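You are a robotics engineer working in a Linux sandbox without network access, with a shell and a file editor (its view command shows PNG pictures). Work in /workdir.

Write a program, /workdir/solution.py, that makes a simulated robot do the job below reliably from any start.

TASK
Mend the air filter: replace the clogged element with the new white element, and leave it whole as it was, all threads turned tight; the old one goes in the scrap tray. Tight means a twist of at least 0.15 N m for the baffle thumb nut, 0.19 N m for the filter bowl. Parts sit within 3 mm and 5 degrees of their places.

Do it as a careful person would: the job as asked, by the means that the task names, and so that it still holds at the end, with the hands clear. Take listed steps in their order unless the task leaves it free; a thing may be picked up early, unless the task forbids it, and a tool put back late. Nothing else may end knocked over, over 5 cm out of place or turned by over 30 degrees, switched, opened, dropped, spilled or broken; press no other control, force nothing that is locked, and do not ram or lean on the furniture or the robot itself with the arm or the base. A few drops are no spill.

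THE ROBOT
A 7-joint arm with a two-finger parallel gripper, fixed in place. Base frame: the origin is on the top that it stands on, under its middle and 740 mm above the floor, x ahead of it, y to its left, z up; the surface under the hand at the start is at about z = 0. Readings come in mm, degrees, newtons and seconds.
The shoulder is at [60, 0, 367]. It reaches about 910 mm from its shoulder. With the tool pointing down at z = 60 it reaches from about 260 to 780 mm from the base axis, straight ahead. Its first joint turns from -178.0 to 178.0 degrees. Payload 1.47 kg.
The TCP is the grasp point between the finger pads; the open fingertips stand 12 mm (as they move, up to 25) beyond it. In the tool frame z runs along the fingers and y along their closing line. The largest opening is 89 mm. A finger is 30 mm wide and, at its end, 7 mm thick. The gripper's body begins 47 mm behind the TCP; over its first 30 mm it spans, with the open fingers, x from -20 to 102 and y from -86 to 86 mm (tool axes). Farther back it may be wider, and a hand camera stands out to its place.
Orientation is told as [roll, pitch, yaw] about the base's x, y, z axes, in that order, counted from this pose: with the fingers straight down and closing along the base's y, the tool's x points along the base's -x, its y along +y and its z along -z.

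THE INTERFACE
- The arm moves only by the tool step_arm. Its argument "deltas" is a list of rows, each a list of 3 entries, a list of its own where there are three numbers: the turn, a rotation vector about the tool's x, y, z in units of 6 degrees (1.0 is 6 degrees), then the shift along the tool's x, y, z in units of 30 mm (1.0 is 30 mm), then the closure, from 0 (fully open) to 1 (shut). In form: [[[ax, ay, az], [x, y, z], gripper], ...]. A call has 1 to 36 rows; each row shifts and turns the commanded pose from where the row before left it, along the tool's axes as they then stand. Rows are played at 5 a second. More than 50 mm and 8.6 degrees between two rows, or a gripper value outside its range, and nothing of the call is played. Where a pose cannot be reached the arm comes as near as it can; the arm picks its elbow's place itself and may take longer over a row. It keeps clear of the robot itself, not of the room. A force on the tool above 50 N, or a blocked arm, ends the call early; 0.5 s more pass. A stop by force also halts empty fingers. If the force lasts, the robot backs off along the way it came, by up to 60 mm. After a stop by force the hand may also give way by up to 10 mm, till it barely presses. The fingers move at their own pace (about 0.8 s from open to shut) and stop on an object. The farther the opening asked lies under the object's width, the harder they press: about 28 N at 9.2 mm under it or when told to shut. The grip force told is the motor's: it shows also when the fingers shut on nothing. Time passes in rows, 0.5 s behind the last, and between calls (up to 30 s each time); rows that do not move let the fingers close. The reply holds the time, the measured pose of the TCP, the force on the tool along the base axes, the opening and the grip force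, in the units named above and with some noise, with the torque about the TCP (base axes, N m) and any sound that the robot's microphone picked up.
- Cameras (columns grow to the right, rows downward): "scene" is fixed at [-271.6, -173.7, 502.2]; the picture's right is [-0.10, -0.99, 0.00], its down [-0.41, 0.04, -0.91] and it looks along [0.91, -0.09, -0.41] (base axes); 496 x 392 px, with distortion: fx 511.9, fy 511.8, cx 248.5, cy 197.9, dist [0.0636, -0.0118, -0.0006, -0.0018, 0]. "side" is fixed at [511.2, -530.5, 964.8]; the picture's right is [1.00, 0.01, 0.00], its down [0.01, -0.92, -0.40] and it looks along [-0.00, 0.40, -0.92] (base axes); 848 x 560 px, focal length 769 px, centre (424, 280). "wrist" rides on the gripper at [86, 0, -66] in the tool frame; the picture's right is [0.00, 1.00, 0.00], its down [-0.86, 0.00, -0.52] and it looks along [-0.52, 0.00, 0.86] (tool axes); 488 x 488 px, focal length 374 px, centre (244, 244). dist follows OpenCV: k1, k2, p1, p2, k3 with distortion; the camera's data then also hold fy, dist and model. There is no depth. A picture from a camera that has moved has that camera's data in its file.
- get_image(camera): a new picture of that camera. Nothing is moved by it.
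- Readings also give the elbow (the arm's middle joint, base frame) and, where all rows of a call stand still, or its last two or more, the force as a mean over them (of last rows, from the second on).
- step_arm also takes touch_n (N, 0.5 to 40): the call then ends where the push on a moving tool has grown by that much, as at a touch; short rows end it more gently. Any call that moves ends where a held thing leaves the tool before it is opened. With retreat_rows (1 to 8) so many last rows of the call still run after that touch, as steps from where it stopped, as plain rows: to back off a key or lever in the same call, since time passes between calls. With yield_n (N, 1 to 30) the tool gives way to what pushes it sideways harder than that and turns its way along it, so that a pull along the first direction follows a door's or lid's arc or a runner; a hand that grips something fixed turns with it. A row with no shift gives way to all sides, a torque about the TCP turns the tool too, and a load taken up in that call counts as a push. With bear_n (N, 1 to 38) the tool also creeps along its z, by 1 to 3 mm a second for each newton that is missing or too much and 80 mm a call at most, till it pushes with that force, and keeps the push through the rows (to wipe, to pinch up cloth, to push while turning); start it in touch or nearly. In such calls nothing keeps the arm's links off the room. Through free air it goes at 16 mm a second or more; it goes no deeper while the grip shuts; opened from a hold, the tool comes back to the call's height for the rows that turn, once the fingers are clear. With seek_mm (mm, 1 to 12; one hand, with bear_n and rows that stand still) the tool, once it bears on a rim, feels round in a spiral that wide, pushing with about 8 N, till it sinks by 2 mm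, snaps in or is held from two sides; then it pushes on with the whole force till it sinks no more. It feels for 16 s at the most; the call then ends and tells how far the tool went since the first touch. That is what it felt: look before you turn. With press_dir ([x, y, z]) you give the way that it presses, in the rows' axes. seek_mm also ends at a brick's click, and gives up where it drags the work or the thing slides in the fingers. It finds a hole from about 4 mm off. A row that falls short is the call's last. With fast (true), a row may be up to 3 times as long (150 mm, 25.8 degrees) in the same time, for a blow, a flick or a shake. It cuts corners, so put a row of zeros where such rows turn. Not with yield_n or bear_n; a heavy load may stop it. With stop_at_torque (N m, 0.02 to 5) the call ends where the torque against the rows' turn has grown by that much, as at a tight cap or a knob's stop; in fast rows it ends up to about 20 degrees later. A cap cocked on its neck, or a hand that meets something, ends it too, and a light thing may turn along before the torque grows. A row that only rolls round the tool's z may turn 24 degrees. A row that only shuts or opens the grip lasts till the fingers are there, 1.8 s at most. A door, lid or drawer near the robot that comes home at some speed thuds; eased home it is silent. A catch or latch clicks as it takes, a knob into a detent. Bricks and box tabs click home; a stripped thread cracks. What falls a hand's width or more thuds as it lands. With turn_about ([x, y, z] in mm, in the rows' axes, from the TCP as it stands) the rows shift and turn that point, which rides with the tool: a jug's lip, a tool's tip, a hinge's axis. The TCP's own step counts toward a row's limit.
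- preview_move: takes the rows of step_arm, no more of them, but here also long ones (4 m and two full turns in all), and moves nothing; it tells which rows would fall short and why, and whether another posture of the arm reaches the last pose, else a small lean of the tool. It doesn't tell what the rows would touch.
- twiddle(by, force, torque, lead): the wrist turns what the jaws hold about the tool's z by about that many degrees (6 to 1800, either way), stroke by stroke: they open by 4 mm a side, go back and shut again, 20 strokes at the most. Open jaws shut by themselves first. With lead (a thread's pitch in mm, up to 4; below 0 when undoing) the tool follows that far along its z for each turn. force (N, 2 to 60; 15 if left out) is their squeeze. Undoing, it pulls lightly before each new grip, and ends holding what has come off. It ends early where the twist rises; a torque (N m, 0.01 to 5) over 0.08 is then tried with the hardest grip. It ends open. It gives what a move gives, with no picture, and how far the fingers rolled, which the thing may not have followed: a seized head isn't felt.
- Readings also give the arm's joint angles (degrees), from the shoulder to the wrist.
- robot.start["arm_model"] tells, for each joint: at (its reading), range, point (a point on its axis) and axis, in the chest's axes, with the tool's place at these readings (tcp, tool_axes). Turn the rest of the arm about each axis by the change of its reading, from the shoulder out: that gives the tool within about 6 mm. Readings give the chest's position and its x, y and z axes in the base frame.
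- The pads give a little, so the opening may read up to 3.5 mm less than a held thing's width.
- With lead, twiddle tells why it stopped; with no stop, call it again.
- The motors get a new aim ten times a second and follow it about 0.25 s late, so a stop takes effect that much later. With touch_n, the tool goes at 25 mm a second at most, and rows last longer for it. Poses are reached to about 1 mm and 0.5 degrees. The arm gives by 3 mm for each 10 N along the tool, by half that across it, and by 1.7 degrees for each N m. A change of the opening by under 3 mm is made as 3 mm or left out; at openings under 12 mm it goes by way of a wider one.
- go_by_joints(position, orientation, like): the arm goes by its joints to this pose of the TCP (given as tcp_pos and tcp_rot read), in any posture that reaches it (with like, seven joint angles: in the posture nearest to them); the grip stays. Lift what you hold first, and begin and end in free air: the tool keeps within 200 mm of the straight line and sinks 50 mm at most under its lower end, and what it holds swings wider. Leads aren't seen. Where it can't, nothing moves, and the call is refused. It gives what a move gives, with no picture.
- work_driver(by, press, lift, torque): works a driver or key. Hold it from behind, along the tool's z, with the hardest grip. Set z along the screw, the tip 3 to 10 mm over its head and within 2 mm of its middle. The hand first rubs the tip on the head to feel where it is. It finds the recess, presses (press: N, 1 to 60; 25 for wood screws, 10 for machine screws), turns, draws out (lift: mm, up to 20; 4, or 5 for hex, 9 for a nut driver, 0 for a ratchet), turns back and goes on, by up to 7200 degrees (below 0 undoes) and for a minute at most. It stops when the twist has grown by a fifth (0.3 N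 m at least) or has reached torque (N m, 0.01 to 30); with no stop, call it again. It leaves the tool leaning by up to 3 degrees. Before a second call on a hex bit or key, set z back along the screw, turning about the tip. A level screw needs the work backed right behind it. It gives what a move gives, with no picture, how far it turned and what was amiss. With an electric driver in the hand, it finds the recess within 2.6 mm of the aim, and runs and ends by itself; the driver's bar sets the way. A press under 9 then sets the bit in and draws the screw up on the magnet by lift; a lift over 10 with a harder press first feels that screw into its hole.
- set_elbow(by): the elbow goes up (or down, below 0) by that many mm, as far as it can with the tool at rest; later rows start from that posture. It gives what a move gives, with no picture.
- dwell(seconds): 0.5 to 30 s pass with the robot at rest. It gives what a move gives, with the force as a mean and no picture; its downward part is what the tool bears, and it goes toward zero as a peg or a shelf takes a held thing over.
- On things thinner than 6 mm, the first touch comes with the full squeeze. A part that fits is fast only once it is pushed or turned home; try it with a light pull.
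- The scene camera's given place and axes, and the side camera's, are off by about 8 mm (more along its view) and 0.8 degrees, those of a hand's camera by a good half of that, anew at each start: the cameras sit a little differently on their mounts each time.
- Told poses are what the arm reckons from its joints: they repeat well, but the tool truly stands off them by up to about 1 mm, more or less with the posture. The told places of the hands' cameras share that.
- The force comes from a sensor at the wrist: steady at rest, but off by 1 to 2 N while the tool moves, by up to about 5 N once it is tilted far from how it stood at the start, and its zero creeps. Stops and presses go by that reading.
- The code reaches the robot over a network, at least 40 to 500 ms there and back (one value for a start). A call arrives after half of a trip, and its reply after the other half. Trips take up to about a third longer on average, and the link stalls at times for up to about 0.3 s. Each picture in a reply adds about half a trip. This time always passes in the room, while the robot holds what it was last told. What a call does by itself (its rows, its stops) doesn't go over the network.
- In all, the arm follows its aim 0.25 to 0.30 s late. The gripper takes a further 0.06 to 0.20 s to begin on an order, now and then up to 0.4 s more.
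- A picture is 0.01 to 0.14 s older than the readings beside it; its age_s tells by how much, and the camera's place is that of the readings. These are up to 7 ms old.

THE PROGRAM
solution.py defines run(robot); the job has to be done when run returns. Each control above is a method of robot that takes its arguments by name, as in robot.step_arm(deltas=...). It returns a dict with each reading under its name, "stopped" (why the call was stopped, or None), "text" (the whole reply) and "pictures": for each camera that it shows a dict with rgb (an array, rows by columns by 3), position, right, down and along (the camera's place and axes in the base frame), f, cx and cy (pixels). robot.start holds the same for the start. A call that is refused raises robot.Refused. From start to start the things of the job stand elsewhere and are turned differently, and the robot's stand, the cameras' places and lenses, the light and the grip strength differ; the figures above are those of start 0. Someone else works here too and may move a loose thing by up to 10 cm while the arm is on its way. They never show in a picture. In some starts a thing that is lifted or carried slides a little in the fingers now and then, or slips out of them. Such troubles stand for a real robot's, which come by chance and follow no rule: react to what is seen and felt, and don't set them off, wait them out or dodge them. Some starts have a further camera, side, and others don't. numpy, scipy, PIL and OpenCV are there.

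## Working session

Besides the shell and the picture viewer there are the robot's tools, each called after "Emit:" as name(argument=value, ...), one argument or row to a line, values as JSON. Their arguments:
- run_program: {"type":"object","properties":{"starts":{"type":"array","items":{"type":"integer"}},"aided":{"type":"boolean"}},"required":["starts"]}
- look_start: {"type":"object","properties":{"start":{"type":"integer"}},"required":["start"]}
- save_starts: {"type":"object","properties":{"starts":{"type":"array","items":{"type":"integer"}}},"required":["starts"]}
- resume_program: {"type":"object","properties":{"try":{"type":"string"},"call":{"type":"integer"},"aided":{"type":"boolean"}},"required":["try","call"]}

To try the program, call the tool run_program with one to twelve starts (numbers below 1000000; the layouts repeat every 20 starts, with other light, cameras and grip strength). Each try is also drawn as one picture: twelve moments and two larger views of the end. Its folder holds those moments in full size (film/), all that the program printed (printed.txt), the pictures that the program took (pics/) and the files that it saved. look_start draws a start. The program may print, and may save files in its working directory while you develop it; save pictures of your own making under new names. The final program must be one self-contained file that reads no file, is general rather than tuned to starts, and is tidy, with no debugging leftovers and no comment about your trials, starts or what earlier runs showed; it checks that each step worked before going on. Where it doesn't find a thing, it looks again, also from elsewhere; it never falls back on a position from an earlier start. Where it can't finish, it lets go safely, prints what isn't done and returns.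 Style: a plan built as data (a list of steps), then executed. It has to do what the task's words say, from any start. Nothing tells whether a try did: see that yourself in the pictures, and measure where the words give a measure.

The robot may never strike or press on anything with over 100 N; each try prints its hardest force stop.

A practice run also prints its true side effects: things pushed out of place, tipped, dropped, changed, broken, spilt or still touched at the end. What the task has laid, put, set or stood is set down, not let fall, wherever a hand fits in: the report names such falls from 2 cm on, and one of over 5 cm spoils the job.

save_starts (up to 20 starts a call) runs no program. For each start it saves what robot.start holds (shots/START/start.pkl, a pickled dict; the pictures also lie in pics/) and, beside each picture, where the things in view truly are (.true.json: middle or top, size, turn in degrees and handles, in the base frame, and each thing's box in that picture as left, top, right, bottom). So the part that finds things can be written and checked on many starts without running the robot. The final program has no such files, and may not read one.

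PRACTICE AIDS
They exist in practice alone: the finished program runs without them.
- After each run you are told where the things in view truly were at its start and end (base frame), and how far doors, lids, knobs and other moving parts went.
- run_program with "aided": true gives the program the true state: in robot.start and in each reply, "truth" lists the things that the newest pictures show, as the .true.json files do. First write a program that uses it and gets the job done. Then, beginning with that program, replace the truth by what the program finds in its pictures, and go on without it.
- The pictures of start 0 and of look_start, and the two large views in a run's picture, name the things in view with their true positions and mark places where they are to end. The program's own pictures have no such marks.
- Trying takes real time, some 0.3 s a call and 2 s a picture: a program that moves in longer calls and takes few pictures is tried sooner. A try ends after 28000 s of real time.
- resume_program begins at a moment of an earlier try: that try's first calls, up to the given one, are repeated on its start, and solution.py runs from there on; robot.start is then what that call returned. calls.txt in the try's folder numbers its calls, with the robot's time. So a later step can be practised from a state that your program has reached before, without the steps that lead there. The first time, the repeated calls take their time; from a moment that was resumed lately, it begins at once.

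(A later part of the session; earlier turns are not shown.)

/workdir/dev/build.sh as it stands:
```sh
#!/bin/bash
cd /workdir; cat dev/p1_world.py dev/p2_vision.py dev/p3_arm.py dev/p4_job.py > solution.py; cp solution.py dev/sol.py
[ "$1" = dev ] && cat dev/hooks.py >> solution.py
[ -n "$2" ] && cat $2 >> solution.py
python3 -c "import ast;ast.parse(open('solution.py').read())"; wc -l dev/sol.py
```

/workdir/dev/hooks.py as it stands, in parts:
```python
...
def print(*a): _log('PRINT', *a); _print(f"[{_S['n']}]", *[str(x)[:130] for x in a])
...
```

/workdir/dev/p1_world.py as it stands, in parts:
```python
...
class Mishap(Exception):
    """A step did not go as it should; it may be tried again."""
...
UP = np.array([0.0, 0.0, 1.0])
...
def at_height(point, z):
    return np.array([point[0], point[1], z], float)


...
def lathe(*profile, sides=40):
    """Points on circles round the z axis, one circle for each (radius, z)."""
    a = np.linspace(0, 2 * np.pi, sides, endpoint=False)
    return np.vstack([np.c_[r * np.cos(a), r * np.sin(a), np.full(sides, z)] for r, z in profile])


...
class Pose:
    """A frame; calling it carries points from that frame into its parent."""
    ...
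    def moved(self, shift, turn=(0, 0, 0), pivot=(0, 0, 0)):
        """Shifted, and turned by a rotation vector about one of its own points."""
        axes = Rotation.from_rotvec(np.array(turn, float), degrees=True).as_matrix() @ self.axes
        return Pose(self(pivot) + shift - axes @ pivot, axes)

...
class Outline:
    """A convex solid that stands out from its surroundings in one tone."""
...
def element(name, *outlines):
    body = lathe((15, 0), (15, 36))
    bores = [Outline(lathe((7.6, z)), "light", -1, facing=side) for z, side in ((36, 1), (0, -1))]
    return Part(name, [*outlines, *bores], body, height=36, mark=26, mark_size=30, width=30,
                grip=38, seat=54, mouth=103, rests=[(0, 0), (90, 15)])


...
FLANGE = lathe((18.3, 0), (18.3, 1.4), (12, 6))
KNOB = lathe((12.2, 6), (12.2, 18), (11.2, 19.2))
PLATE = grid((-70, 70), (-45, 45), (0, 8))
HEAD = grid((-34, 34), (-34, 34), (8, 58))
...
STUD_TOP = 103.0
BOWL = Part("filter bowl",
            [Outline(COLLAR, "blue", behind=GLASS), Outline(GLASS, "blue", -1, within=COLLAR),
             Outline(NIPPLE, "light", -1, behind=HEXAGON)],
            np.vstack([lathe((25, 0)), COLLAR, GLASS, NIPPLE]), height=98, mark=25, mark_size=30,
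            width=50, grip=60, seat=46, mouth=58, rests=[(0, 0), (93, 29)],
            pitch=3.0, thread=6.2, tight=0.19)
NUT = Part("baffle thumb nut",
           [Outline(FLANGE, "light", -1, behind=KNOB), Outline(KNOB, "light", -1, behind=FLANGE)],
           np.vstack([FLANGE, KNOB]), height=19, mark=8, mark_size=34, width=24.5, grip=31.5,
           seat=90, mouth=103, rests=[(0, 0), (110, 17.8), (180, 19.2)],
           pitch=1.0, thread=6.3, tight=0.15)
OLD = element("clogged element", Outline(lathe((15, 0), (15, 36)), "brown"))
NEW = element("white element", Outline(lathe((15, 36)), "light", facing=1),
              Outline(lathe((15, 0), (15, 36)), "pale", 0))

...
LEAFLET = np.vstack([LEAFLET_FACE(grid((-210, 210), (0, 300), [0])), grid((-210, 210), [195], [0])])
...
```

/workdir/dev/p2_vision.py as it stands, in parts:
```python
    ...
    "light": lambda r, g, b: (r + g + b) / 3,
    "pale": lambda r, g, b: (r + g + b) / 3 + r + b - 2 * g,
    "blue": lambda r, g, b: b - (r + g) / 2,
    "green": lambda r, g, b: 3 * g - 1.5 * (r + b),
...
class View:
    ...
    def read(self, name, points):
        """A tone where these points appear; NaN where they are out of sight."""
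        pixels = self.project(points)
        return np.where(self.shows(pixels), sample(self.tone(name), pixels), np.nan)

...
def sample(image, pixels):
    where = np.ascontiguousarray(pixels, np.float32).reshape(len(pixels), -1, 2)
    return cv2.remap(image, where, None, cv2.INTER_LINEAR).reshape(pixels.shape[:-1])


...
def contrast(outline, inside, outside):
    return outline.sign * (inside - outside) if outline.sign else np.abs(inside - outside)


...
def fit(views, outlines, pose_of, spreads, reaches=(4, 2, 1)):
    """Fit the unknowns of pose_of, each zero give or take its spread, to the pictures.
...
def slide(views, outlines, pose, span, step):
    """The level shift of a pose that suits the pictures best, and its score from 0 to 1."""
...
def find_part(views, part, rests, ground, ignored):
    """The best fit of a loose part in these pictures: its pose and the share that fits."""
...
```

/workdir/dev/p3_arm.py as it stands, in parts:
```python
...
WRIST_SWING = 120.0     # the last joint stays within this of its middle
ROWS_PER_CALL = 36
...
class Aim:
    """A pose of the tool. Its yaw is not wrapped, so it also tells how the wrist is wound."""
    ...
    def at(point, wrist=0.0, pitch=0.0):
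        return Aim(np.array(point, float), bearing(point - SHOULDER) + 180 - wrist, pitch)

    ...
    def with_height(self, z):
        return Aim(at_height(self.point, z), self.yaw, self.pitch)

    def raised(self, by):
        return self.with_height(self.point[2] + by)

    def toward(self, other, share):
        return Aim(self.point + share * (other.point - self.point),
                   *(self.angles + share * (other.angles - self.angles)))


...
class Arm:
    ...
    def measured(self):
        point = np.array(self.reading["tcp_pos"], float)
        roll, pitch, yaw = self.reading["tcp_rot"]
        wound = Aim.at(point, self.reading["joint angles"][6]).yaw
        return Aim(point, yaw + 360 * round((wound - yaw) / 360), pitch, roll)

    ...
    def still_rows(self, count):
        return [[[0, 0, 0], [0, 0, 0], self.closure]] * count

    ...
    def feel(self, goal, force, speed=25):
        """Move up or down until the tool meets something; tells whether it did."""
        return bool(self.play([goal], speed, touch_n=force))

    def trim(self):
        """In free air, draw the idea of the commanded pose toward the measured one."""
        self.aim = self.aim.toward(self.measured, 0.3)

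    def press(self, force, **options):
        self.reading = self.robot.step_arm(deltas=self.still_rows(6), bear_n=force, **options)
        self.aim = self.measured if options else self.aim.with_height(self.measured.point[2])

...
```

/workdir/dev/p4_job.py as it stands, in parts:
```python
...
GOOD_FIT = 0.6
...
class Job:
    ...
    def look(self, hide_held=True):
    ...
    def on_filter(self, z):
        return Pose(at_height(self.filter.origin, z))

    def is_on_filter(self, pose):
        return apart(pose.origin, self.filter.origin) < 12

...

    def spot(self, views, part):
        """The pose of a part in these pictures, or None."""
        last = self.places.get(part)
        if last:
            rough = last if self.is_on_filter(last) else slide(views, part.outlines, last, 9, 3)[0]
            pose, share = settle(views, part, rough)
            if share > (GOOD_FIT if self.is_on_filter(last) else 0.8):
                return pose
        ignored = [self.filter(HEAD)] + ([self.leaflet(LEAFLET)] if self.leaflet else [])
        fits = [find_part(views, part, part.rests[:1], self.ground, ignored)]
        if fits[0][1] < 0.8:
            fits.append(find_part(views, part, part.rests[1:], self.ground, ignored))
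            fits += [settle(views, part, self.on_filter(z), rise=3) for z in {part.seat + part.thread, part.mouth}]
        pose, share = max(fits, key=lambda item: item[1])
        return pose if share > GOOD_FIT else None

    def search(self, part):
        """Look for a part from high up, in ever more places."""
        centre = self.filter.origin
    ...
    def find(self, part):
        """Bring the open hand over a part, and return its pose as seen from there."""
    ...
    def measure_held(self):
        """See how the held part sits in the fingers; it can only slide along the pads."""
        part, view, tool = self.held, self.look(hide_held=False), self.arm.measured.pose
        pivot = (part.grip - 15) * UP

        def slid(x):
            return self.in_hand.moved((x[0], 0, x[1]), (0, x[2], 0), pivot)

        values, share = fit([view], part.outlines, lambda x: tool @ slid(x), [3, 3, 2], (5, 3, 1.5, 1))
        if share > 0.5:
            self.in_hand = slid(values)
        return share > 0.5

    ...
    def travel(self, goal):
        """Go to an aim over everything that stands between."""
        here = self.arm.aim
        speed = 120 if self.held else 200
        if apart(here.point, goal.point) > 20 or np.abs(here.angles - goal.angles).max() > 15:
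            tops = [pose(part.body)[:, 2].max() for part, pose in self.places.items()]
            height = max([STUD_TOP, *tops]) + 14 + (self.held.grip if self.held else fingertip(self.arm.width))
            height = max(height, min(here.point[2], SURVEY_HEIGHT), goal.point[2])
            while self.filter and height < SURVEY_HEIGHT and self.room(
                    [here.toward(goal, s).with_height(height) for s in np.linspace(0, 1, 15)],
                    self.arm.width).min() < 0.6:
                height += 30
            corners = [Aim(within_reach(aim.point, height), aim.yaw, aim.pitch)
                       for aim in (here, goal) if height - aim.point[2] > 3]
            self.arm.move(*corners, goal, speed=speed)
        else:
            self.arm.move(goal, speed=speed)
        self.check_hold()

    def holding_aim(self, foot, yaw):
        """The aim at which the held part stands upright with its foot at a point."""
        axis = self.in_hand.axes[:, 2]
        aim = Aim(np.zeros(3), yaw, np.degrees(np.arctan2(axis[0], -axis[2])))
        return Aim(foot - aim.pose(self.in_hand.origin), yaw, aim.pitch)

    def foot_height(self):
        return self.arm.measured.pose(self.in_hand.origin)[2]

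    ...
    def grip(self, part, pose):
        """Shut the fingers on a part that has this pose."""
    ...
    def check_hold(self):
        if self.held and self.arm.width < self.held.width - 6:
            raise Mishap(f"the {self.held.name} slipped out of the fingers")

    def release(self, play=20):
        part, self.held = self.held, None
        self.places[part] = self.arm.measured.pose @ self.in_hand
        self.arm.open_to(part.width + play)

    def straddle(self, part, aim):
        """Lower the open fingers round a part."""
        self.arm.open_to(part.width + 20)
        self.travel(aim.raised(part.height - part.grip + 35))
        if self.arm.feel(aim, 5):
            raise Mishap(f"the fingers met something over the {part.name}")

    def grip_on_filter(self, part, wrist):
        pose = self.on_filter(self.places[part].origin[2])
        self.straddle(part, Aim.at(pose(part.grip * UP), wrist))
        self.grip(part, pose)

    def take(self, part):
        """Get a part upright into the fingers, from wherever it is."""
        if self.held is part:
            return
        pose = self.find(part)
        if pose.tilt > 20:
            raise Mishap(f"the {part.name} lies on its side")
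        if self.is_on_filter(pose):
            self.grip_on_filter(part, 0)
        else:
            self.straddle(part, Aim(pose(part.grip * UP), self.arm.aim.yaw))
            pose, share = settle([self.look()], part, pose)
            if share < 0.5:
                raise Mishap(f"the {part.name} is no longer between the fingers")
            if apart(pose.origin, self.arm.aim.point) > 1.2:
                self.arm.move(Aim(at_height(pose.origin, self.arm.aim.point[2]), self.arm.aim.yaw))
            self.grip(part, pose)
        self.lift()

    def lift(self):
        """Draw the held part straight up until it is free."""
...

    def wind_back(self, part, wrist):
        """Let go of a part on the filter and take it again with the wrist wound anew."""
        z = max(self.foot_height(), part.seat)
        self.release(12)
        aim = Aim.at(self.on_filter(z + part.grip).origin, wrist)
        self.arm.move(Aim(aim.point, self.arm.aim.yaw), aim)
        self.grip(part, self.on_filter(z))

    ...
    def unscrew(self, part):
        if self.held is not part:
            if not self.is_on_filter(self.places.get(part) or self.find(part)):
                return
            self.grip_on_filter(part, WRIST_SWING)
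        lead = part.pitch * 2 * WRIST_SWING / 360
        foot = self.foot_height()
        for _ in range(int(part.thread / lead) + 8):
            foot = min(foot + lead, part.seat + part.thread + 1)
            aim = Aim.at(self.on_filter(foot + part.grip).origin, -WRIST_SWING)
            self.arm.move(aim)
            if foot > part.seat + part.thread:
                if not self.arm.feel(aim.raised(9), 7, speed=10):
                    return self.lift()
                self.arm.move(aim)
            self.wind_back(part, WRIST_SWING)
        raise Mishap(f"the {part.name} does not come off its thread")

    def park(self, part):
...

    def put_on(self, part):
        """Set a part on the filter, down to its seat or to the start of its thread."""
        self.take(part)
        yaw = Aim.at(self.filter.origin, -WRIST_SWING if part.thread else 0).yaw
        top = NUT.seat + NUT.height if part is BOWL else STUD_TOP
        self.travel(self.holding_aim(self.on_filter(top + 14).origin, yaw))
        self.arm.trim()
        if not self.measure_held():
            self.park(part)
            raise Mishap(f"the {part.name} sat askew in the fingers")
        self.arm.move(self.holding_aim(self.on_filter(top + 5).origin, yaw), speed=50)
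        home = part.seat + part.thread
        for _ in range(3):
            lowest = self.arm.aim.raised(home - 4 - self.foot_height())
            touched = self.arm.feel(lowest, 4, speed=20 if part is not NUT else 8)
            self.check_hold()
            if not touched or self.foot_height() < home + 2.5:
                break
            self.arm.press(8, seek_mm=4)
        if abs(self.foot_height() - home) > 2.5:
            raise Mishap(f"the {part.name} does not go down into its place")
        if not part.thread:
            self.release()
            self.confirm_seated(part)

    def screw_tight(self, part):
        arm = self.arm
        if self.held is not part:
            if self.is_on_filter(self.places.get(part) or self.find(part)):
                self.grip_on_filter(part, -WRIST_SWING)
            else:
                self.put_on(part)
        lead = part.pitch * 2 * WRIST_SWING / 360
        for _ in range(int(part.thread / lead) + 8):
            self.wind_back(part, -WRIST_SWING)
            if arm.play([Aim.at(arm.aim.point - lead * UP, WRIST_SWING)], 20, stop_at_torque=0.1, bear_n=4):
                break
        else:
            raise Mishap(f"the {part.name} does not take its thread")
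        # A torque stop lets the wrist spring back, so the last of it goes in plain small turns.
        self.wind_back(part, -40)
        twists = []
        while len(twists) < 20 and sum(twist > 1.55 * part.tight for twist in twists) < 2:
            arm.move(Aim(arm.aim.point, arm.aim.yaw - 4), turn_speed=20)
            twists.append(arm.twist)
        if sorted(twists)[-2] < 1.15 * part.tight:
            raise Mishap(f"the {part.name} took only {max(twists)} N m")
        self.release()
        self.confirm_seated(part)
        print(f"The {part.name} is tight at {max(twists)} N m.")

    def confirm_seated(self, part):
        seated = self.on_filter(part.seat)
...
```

View /workdir/pics/m.png

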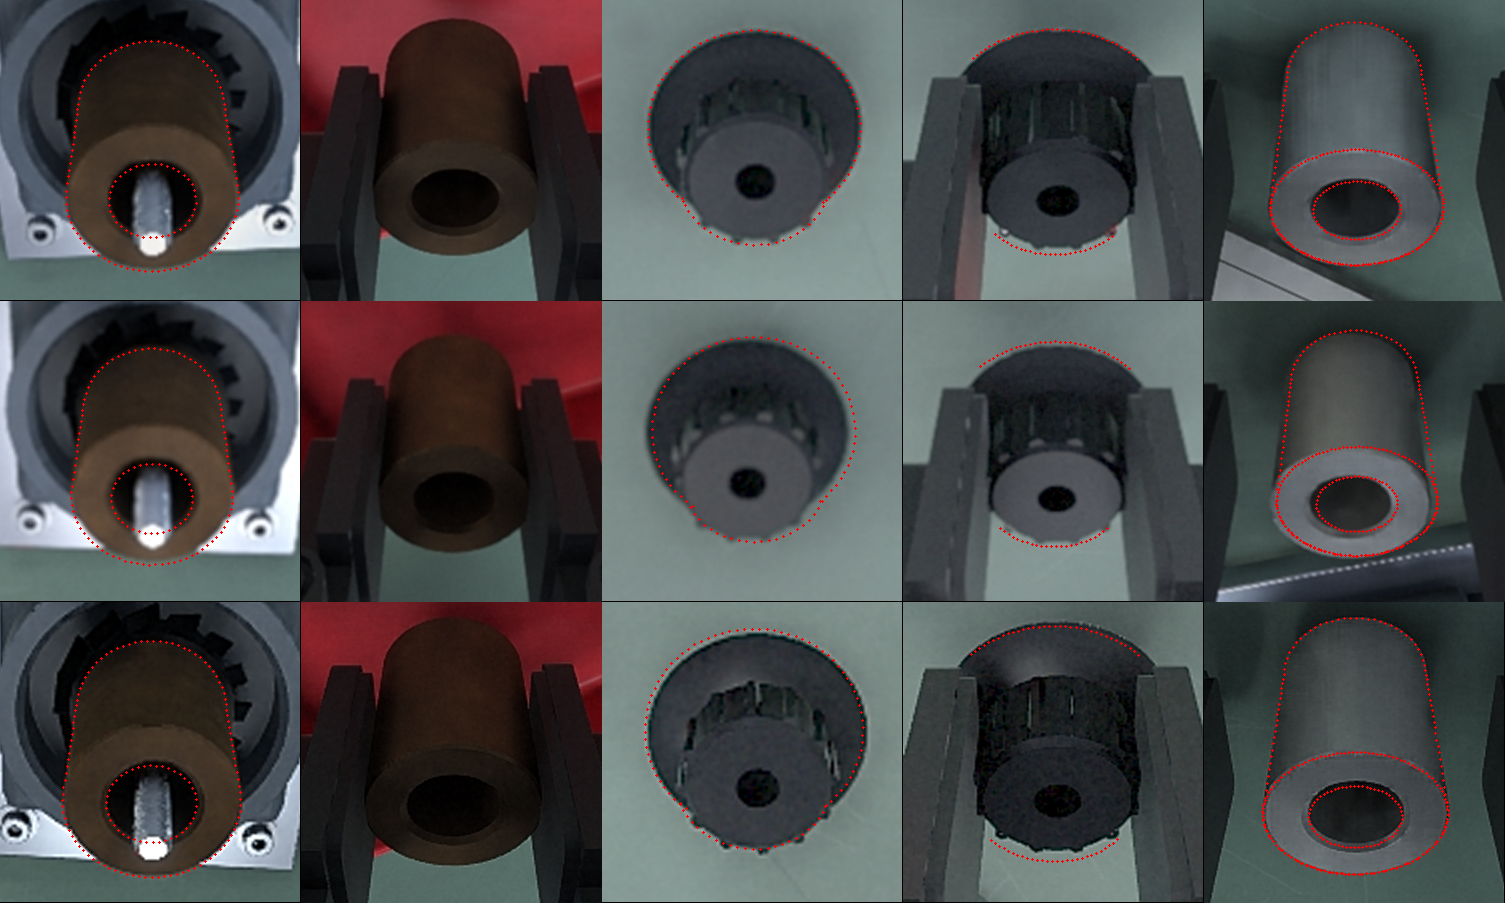

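```bash
cd /workdir && cat > dev/ed.py <<'E'
def sub(f,*pairs):
    p='/workdir/dev/'+f; s=open(p).read()
    for a,b in zip(pairs[::2],pairs[1::2]):
        assert s.count(a)==1,(s.count(a),a[:80]); s=s.replace(a,b)
    open(p,'w').write(s)
def fn(f,name,text):
    """replace a def (top level or method) by text"""
    import ast
    p='/workdir/dev/'+f; s=open(p).read(); L=s.split('\n')
    ns=[n for n in ast.walk(ast.parse(s)) if isinstance(n,ast.FunctionDef) and n.name==name]; assert len(ns)==1,(name,len(ns))
    n=ns[0]; a=min([n.lineno]+[d.lineno for d in n.decorator_list])-1; b=n.end_lineno
    t=text.strip('\n').split('\n') if text.strip() else []
    if not t:
        while b<len(L)-1 and not L[b].strip(): b+=1
    open(p,'w').write('\n'.join(L[:a]+t+L[b:]))
E
cd dev && python3 - <<'E'
from ed import *
sub('p1_world.py','KNOB = lathe((12.2, 6), (12.2, 18), (11.2, 19.2))','KNOB = lathe((11.5, 6), (11.5, 17.5), (10.9, 19))',
 '(180, 19.2)','(180, 19)',
 '''NEW = element("white element", Outline(lathe((15, 36)), "light", facing=1),
              Outline(lathe((15, 0), (15, 36)), "pale", 0))''','''NEW = element("white element", Outline(lathe((15, 36)), "light", facing=1),
              Outline(lathe((15, 0), (15, 36)), "colour", 0))''')
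sub('p2_vision.py','''    "pale": lambda r, g, b: (r + g + b) / 3 + r + b - 2 * g,\n''','''    "colour": lambda r, g, b: np.dstack([(r + g + b) / 3, 3 * g - 1.5 * (r + b)]),\n''',
 '.reshape(pixels.shape[:-1])','.reshape(pixels.shape[:-1] + image.shape[2:])',
 'else np.abs(inside - outside)','else np.linalg.norm(inside - outside, axis=-1)')
fn('p2_vision.py','settle','''
def settle(views, part, rough, spreads=(10, 10, 0.1)):
    """Fit a part near a rough pose, which may be off by the spreads along x, y and z."""
    def pose_of(x):
        return rough.moved(x[:3], x[3:], part.mark * UP)

    turns = (1, 1, 15) if 20 < rough.tilt < 160 else (0.01, 0.01, 0.01)
    values, share = fit(views, part.outlines, pose_of, [*spreads, *turns])
    return pose_of(values), share


def find_on_axis(views, part, base):
    """The best fit of a part at any height on the filter's axis."""
    poses = [Pose(at_height(base, z)) for z in np.arange(part.seat, part.mouth + 4, 2.0)]
    rough = max(poses, key=lambda pose: slide(views, part.outlines, pose, 0, 2)[1])
    return settle(views, part, rough, (0.1, 0.1, 5) if part.thread else (0.5, 0.5, 3))
''')
fn('p3_arm.py','play','''
    def play(self, goals, speed=200, turn_speed=115, **options):
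        """Go through the aims; tells why the arm stopped early, if it did."""
        rows = []
        for start, goal in zip([self.aim, *goals], goals):
            rows += self.still_rows(1 if rows else 0) + self.rows(start, goal, speed, turn_speed)
        for i in range(0, len(rows), ROWS_PER_CALL):
            self.reading = self.robot.step_arm(deltas=rows[i:i + ROWS_PER_CALL], **options)
            if self.reading["stopped"]:
                break
        self.aim, stopped = goals[-1], self.reading["stopped"]
        if "bear_n" in options or "touch_n" in options and stopped:
            self.aim = self.aim.with_height(self.measured.point[2])
        if self.is_off(self.aim, 6, 3) or stopped and "touch_n" not in options:
            self.aim = self.measured
        return stopped
''')
fn('p3_arm.py','is_at','''
    def is_off(self, aim, distance, angle):
        actual = self.measured
        return (np.linalg.norm(actual.point - aim.point) > distance
                or np.abs(actual.angles - aim.angles).max() > angle)
''')
fn('p3_arm.py','move','''
    def turn(self, *goals, **speeds):
        """Go through the aims, whether or not the hand holds on to something fixed."""
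        stopped = self.play(goals, **speeds)
        if stopped or self.is_off(goals[-1], 6, 3):
            raise Mishap(f"the arm did not get there ({stopped or 'out of reach'})")

    def move(self, *goals, **speeds):
        """Go through the aims in free air."""
        self.turn(*goals, **speeds)
        self.trim()
''')
fn('p3_arm.py','trim','''
    def trim(self):
        """In free air, take out what the commanded pose has drifted."""
        if self.is_off(self.aim, 0.9, 0.45):
            goal, self.aim = self.aim, self.aim.toward(self.measured, 0.8)
            self.play([goal], speed=25)
''')
fn('p4_job.py','spot','''
    def spot(self, views, part):
        """The pose of a part in these pictures, or None."""
        last = self.places.get(part)
        if last and not self.is_on_filter(last):
            pose, share = settle(views, part, slide(views, part.outlines, last, 9, 3)[0])
            if share > 0.8:
                return pose
        fits = [find_on_axis(views, part, self.filter.origin)]
        if last and self.is_on_filter(last) and fits[0][1] > GOOD_FIT:
            return fits[0][0]
        ignored = [self.filter(HEAD)] + ([self.leaflet(LEAFLET)] if self.leaflet else [])
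        fits.append(find_part(views, part, part.rests[:1], self.ground, ignored))
        if fits[-1][1] < 0.8:
            fits.append(find_part(views, part, part.rests[1:], self.ground, ignored))
        pose, share = max(fits, key=lambda item: item[1])
        return pose if share > GOOD_FIT else None
''')
sub('p4_job.py','''[3, 3, 2], (5, 3, 1.5, 1))
        if share > 0.5:
            self.in_hand = slid(values)
        return share > 0.5''','''[0.05, 5, 0.05], (6, 3, 1.5, 1))
        if share > 0.3:
            self.in_hand = slid(values)
        return share > 0.3''',
'''            raise Mishap(f"the fingers met something over the {part.name}")
''','''            raise Mishap(f"the fingers met something over the {part.name}")
        self.arm.trim()
''',
'''            if share < 0.5:
                raise Mishap(f"the {part.name} is no longer''','''            if share < 0.35:
                raise Mishap(f"the {part.name} is no longer''',
'''            self.grip(part, pose)
        self.lift()''','''            self.grip(part, pose)
            self.look()
        self.lift()''')
fn('p4_job.py','wind_back','''
    def wind_back(self, part, foot, wrist):
        """Let go of a part on the filter and take it again with the wrist wound anew."""
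        self.release(12)
        aim = Aim.at(self.on_filter(foot + part.grip).origin, wrist)
        self.arm.move(Aim(aim.point, self.arm.aim.yaw), aim)
        self.grip(part, self.on_filter(foot))
''')
sub('p4_job.py','''            self.arm.move(aim)
            if foot > part.seat''','''            self.arm.turn(aim)
            if foot > part.seat''','''                self.arm.move(aim)
            self.wind_back(part, WRIST_SWING)''','''                self.arm.turn(aim)
            self.wind_back(part, foot, WRIST_SWING)''')
fn('p4_job.py','put_on','''
    def put_on(self, part):
        """Set a part on the filter, down to its seat or to the start of its thread."""
        home = part.seat + part.thread
        if self.held is not part:
            pose = self.places.get(part) or self.find(part)
            if self.is_on_filter(pose) and self.find(part).origin[2] < home + 2.5:
                return
        self.take(part)
        yaw = Aim.at(self.filter.origin, -WRIST_SWING if part.thread else 0).yaw
        top = NUT.seat + NUT.height if part is BOWL else STUD_TOP
        self.travel(self.holding_aim(self.on_filter(top + 20).origin, yaw))
        if not self.measure_held():
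            self.park(part)
            raise Mishap(f"the {part.name} sat askew in the fingers")
        self.arm.move(self.holding_aim(self.on_filter(top + 5).origin, yaw), speed=50)
        for _ in range(2):
            lowest = self.arm.aim.raised(home - 6 - self.foot_height())
            self.arm.feel(lowest, 4, speed=20 if part is not NUT else 8)
            self.check_hold()
            if self.foot_height() < home + 2.5:
                break
            self.arm.press(8, seek_mm=4)
        if self.foot_height() > home + 4:
            raise Mishap(f"the {part.name} does not go down into its place")
        self.release()
        self.confirm_seated(part, home)
''')
fn('p4_job.py','screw_tight','''
    def screw_tight(self, part):
        arm = self.arm
        if self.held is not part:
            if not self.is_on_filter(self.places.get(part) or self.find(part)):
                self.put_on(part)
            self.grip_on_filter(part, -WRIST_SWING)
        lead, foot = part.pitch * 2 * WRIST_SWING / 360, self.foot_height()
        for _ in range(int(part.thread / lead) + 8):
            if arm.play([Aim.at(arm.aim.point - lead * UP, WRIST_SWING)], stop_at_torque=0.1, bear_n=4):
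                break
            foot = max(foot - lead, part.seat)
            self.wind_back(part, foot, -WRIST_SWING)
        else:
            raise Mishap(f"the {part.name} does not take its thread")
        # A torque stop lets the wrist spring back, so the last of it goes in plain small turns.
        self.wind_back(part, part.seat, -40)
        twists = [0.0]
        while len(twists) < 25 and np.mean(twists[-2:]) < 1.45 * part.tight:
            arm.turn(Aim(arm.aim.point, arm.aim.yaw - 4), turn_speed=20)
            twists.append(arm.twist)
        if sorted(twists)[-2] < 1.1 * part.tight:
            raise Mishap(f"the {part.name} took only {max(twists)} N m")
        self.release()
        self.confirm_seated(part, part.seat)
        print(f"The {part.name} is tight at {max(twists)} N m.")
''')
fn('p4_job.py','confirm_seated','''
    def confirm_seated(self, part, z):
        self.arm.move(Aim(self.on_filter(z + part.height + 35).origin, self.arm.aim.yaw), speed=100)
        self.places[part], share = find_on_axis([self.look()], part, self.filter.origin)
        if share < 0.5 or self.places[part].origin[2] > z + 2.5:
            raise Mishap(f"the {part.name} does not sit in its place")
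''')
sub('p4_job.py','max([STUD_TOP, *tops]) + 14 +','max([STUD_TOP, *tops]) + 20 +')
E
cd .. && dev/build.sh dev
```

```text
1155 dev/sol.py
```

Emit:
run_program(
  starts=[3,4,5,6,7,8,9,10],
  aided=true,
)

```text
start 3: the program ran to its end; ended at 478 s after 274 calls; force stops 0; side effects: none; picture: runs/011_start3/film.png
truly, at the start (base frame, mm): white element middle [709.0, 266.0, 18.0], turned 40.0 degrees; baffle thumb nut middle [460.0, 240.0, 99.0], turned 0.0 degrees; filter bowl middle [460.0, 240.0, 95.0], turned 0.0 degrees; clogged element middle [460.0, 240.0, 72.0], turned 0.0 degrees; scrap tray top [265.0, 280.0, 4.0], turned 180.0 degrees; leaflet middle [471.0, 491.0, 133.0], turned -2.0 degrees; scrap tray middle [265.0, 280.0, 15.0], turned 0.0 degrees; fuse cover middle [115.0, 290.0, 16.0], turned 84.0 degrees; beige fuse middle [35.0, 398.0, 16.0], turned 90.0 degrees; red fuse middle [35.0, 362.0, 16.0], turned 90.0 degrees; grey terminal block middle [35.0, 323.0, 17.0], turned 0.0 degrees
truly, at the end (base frame, mm): white element middle [461.0, 240.0, 72.0], turned 48.0 degrees; baffle thumb nut middle [460.0, 240.0, 99.0], turned -147.0 degrees; filter bowl middle [460.0, 240.0, 95.0], turned -106.0 degrees; clogged element middle [266.0, 276.0, 22.0], turned 22.0 degrees; scrap tray top [265.0, 280.0, 4.0], turned 180.0 degrees; leaflet middle [471.0, 491.0, 133.0], turned -2.0 degrees; scrap tray middle [265.0, 280.0, 15.0], turned 0.0 degrees
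[229] The baffle thumb nut is tight at 0.27 N m.
[271] The filter bowl is tight at 0.33 N m.
[274] Done: the filter has its new element and is screwed tight.

start 4: the program ran to its end; ended at 493 s after 272 calls; force stops 0; side effects: none; picture: runs/011_start4/film.png
truly, at the start (base frame, mm): white element middle [570.0, -261.0, 18.0], turned 114.0 degrees; baffle thumb nut middle [566.0, -156.0, 99.0], turned -45.0 degrees; filter bowl middle [566.0, -156.0, 95.0], turned -45.0 degrees; clogged element middle [566.0, -156.0, 72.0], turned -45.0 degrees; scrap tray top [456.0, 11.0, 4.0], turned 135.0 degrees
truly, at the end (base frame, mm): white element middle [565.0, -156.0, 72.0], turned -176.0 degrees; baffle thumb nut middle [566.0, -156.0, 99.0], turned 166.0 degrees; filter bowl middle [566.0, -156.0, 95.0], turned -159.0 degrees; clogged element middle [453.0, 8.0, 22.0], turned 34.0 degrees; scrap tray top [456.0, 11.0, 4.0], turned 135.0 degrees; leaflet middle [755.0, 18.0, 133.0], turned -30.0 degrees; scrap tray middle [456.0, 11.0, 15.0], turned -45.0 degrees
[224] The baffle thumb nut is tight at 0.26 N m.
[269] The filter bowl is tight at 0.31 N m.
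[272] Done: the filter has its new element and is screwed tight.

start 5: the program ran to its end; ended at 465 s after 267 calls; force stops 0; side effects: none; picture: runs/011_start5/film.png
truly, at the start (base frame, mm): white element middle [553.0, -149.0, 18.0], turned -113.0 degrees; baffle thumb nut middle [495.0, -85.0, 99.0], turned -45.0 degrees; filter bowl middle [495.0, -85.0, 95.0], turned -45.0 degrees; clogged element middle [495.0, -85.0, 72.0], turned -45.0 degrees; scrap tray top [385.0, 81.0, 4.0], turned 135.0 degrees
truly, at the end (base frame, mm): white element middle [495.0, -85.0, 72.0], turned -78.0 degrees; baffle thumb nut middle [495.0, -85.0, 99.0], turned 172.0 degrees; filter bowl middle [495.0, -85.0, 95.0], turned -166.0 degrees; clogged element middle [383.0, 79.0, 22.0], turned -10.0 degrees; scrap tray top [385.0, 81.0, 4.0], turned 135.0 degrees; leaflet middle [596.0, 177.0, 133.0], turned -47.0 degrees; scrap tray middle [385.0, 81.0, 15.0], turned -45.0 degrees
[222] The baffle thumb nut is tight at 0.25 N m.
[264] The filter bowl is tight at 0.3 N m.
[267] Done: the filter has its new element and is screwed tight.

start 6: the program ran to its end; ended at 516 s after 276 calls; force stops 0; side effects: none; picture: runs/011_start6/film.png
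truly, at the start (base frame, mm): white element middle [688.0, 242.0, 18.0], turned -172.0 degrees; baffle thumb nut middle [560.0, 240.0, 99.0], turned 0.0 degrees; filter bowl middle [560.0, 240.0, 95.0], turned 0.0 degrees; clogged element middle [560.0, 240.0, 72.0], turned 0.0 degrees; scrap tray top [365.0, 280.0, 4.0], turned 180.0 degrees
truly, at the end (base frame, mm): white element middle [560.0, 239.0, 72.0], turned -167.0 degrees; baffle thumb nut middle [560.0, 240.0, 99.0], turned -121.0 degrees; filter bowl middle [560.0, 240.0, 95.0], turned 28.0 degrees; clogged element middle [366.0, 277.0, 22.0], turned 37.0 degrees; scrap tray top [365.0, 280.0, 4.0], turned 180.0 degrees; leaflet middle [464.0, 519.0, 133.0], turned -7.0 degrees; scrap tray middle [365.0, 280.0, 15.0], turned 0.0 degrees
[230] The baffle thumb nut is tight at 0.3 N m.
[273] The filter bowl is tight at 0.32 N m.
[276] Done: the filter has its new element and is screwed tight.

start 7: the program ran to its end; ended at 451 s after 281 calls; force stops 0; side effects: none; picture: runs/011_start7/film.png
truly, at the start (base frame, mm): white element middle [560.0, -148.0, 18.0], turned -81.0 degrees; baffle thumb nut middle [389.0, -120.0, 99.0], turned -45.0 degrees; filter bowl middle [389.0, -120.0, 95.0], turned -45.0 degrees; clogged element middle [389.0, -120.0, 72.0], turned -45.0 degrees; scrap tray top [279.0, 46.0, 4.0], turned 135.0 degrees; leaflet middle [572.0, 92.0, 133.0], turned -45.0 degrees; scrap tray middle [279.0, 46.0, 15.0], turned -45.0 degrees; fuse cover middle [180.0, 159.0, 16.0], turned 39.0 degrees; beige fuse middle [200.0, 292.0, 16.0], turned 45.0 degrees; red fuse middle [175.0, 267.0, 16.0], turned 45.0 degrees; parts holder middle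 [138.0, 230.0, 7.0], turned -45.0 degrees
truly, at the end (base frame, mm): white element middle [390.0, -120.0, 72.0], turned -84.0 degrees; baffle thumb nut middle [389.0, -120.0, 99.0], turned -171.0 degrees; filter bowl middle [389.0, -120.0, 95.0], turned -157.0 degrees; clogged element middle [281.0, 45.0, 22.0], turned 17.0 degrees; scrap tray top [279.0, 46.0, 4.0], turned 135.0 degrees; leaflet middle [572.0, 92.0, 133.0], turned -45.0 degrees; scrap tray middle [279.0, 46.0, 15.0], turned -45.0 degrees
[137] Trouble: the white element is no longer between the fingers.
[236] The baffle thumb nut is tight at 0.3 N m.
[279] The filter bowl is tight at 0.32 N m.
[281] Done: the filter has its new element and is screwed tight.

start 8: the program ran to its end; ended at 638 s after 325 calls; force stops 0; side effects: none; picture: runs/011_start8/film.png
truly, at the start (base frame, mm): white element middle [650.0, 164.0, 18.0], turned -44.0 degrees; baffle thumb nut middle [510.0, 290.0, 99.0], turned 0.0 degrees; filter bowl middle [510.0, 290.0, 95.0], turned 0.0 degrees; clogged element middle [510.0, 290.0, 72.0], turned 0.0 degrees; scrap tray top [315.0, 330.0, 4.0], turned 180.0 degrees; scrap tray middle [315.0, 330.0, 15.0], turned 0.0 degrees; fuse cover middle [165.0, 340.0, 16.0], turned 84.0 degrees; leaflet middle [604.0, 460.0, 133.0], turned -3.0 degrees
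truly, at the end (base frame, mm): white element middle [511.0, 290.0, 72.0], turned 11.0 degrees; baffle thumb nut middle [510.0, 290.0, 99.0], turned -144.0 degrees; filter bowl middle [510.0, 290.0, 95.0], turned -117.0 degrees; clogged element middle [315.0, 331.0, 22.0], turned -101.0 degrees; scrap tray top [315.0, 330.0, 4.0], turned 180.0 degrees; leaflet middle [604.0, 460.0, 133.0], turned -3.0 degrees; scrap tray middle [315.0, 330.0, 15.0], turned 0.0 degrees
[277] The baffle thumb nut is tight at 0.22 N m.
[322] The filter bowl is tight at 0.33 N m.
[325] Done: the filter has its new element and is screwed tight.

start 9: the program ran to its end; ended at 550 s after 301 calls; force stops 0; side effects: none; picture: runs/011_start9/film.png
truly, at the start (base frame, mm): white element middle [464.0, -319.0, 18.0], turned 125.0 degrees; baffle thumb nut middle [460.0, -120.0, 99.0], turned -45.0 degrees; filter bowl middle [460.0, -120.0, 95.0], turned -45.0 degrees; clogged element middle [460.0, -120.0, 72.0], turned -45.0 degrees; scrap tray top [350.0, 46.0, 4.0], turned 135.0 degrees
truly, at the end (base frame, mm): white element middle [464.0, -319.0, 18.0], turned 125.0 degrees; baffle thumb nut middle [674.0, -140.0, 10.0], turned 70.0 degrees; filter bowl middle [588.0, -225.0, 49.0], turned 69.0 degrees; clogged element middle [349.0, 43.0, 22.0], turned -140.0 degrees; scrap tray top [350.0, 46.0, 4.0], turned 135.0 degrees
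[195] Trouble: the white element does not show clearly.
[247] Trouble: the white element does not show clearly.
[298] Trouble: the white element does not show clearly.
[301] Not done: put the white element on the stud; put the thumb nut on the stud; screw the thumb nut tight; put the filter bowl on; scr

start 10: the program ran to its end; ended at 507 s after 267 calls; force stops 0; side effects: none; picture: runs/011_start10/film.png
truly, at the start (base frame, mm): white element middle [361.0, -623.0, 18.0], turned 47.0 degrees; baffle thumb nut middle [290.0, -410.0, 99.0], turned -90.0 degrees; filter bowl middle [290.0, -410.0, 95.0], turned -90.0 degrees; clogged element middle [290.0, -410.0, 72.0], turned -90.0 degrees; scrap tray top [330.0, -215.0, 4.0], turned 90.0 degrees; leaflet middle [543.0, -352.0, 133.0], turned -82.0 degrees; scrap tray middle [330.0, -215.0, 15.0], turned -90.0 degrees; fuse cover middle [340.0, -65.0, 16.0], turned -6.0 degrees; red fuse middle [412.0, 15.0, 16.0], turned 0.0 degrees; beige fuse middle [448.0, 15.0, 16.0], turned 0.0 degrees; grey terminal block middle [373.0, 15.0, 17.0], turned -90.0 degrees; green terminal block middle [327.0, 15.0, 17.0], turned -90.0 degrees; parts holder middle [360.0, 15.0, 7.0], turned -90.0 degrees; orange terminal block middle [281.0, 15.0, 17.0], turned -90.0 degrees
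truly, at the end (base frame, mm): white element middle [290.0, -409.0, 72.0], turned 50.0 degrees; baffle thumb nut middle [290.0, -410.0, 99.0], turned 122.0 degrees; filter bowl middle [290.0, -410.0, 95.0], turned 154.0 degrees; clogged element middle [331.0, -217.0, 22.0], turned -48.0 degrees; scrap tray top [330.0, -215.0, 4.0], turned 90.0 degrees; leaflet middle [543.0, -352.0, 133.0], turned -82.0 degrees; scrap tray middle [330.0, -215.0, 15.0], turned -90.0 degrees
[222] The baffle thumb nut is tight at 0.28 N m.
[264] The filter bowl is tight at 0.34 N m.
[267] Done: the filter has its new element and is screwed tight.
```

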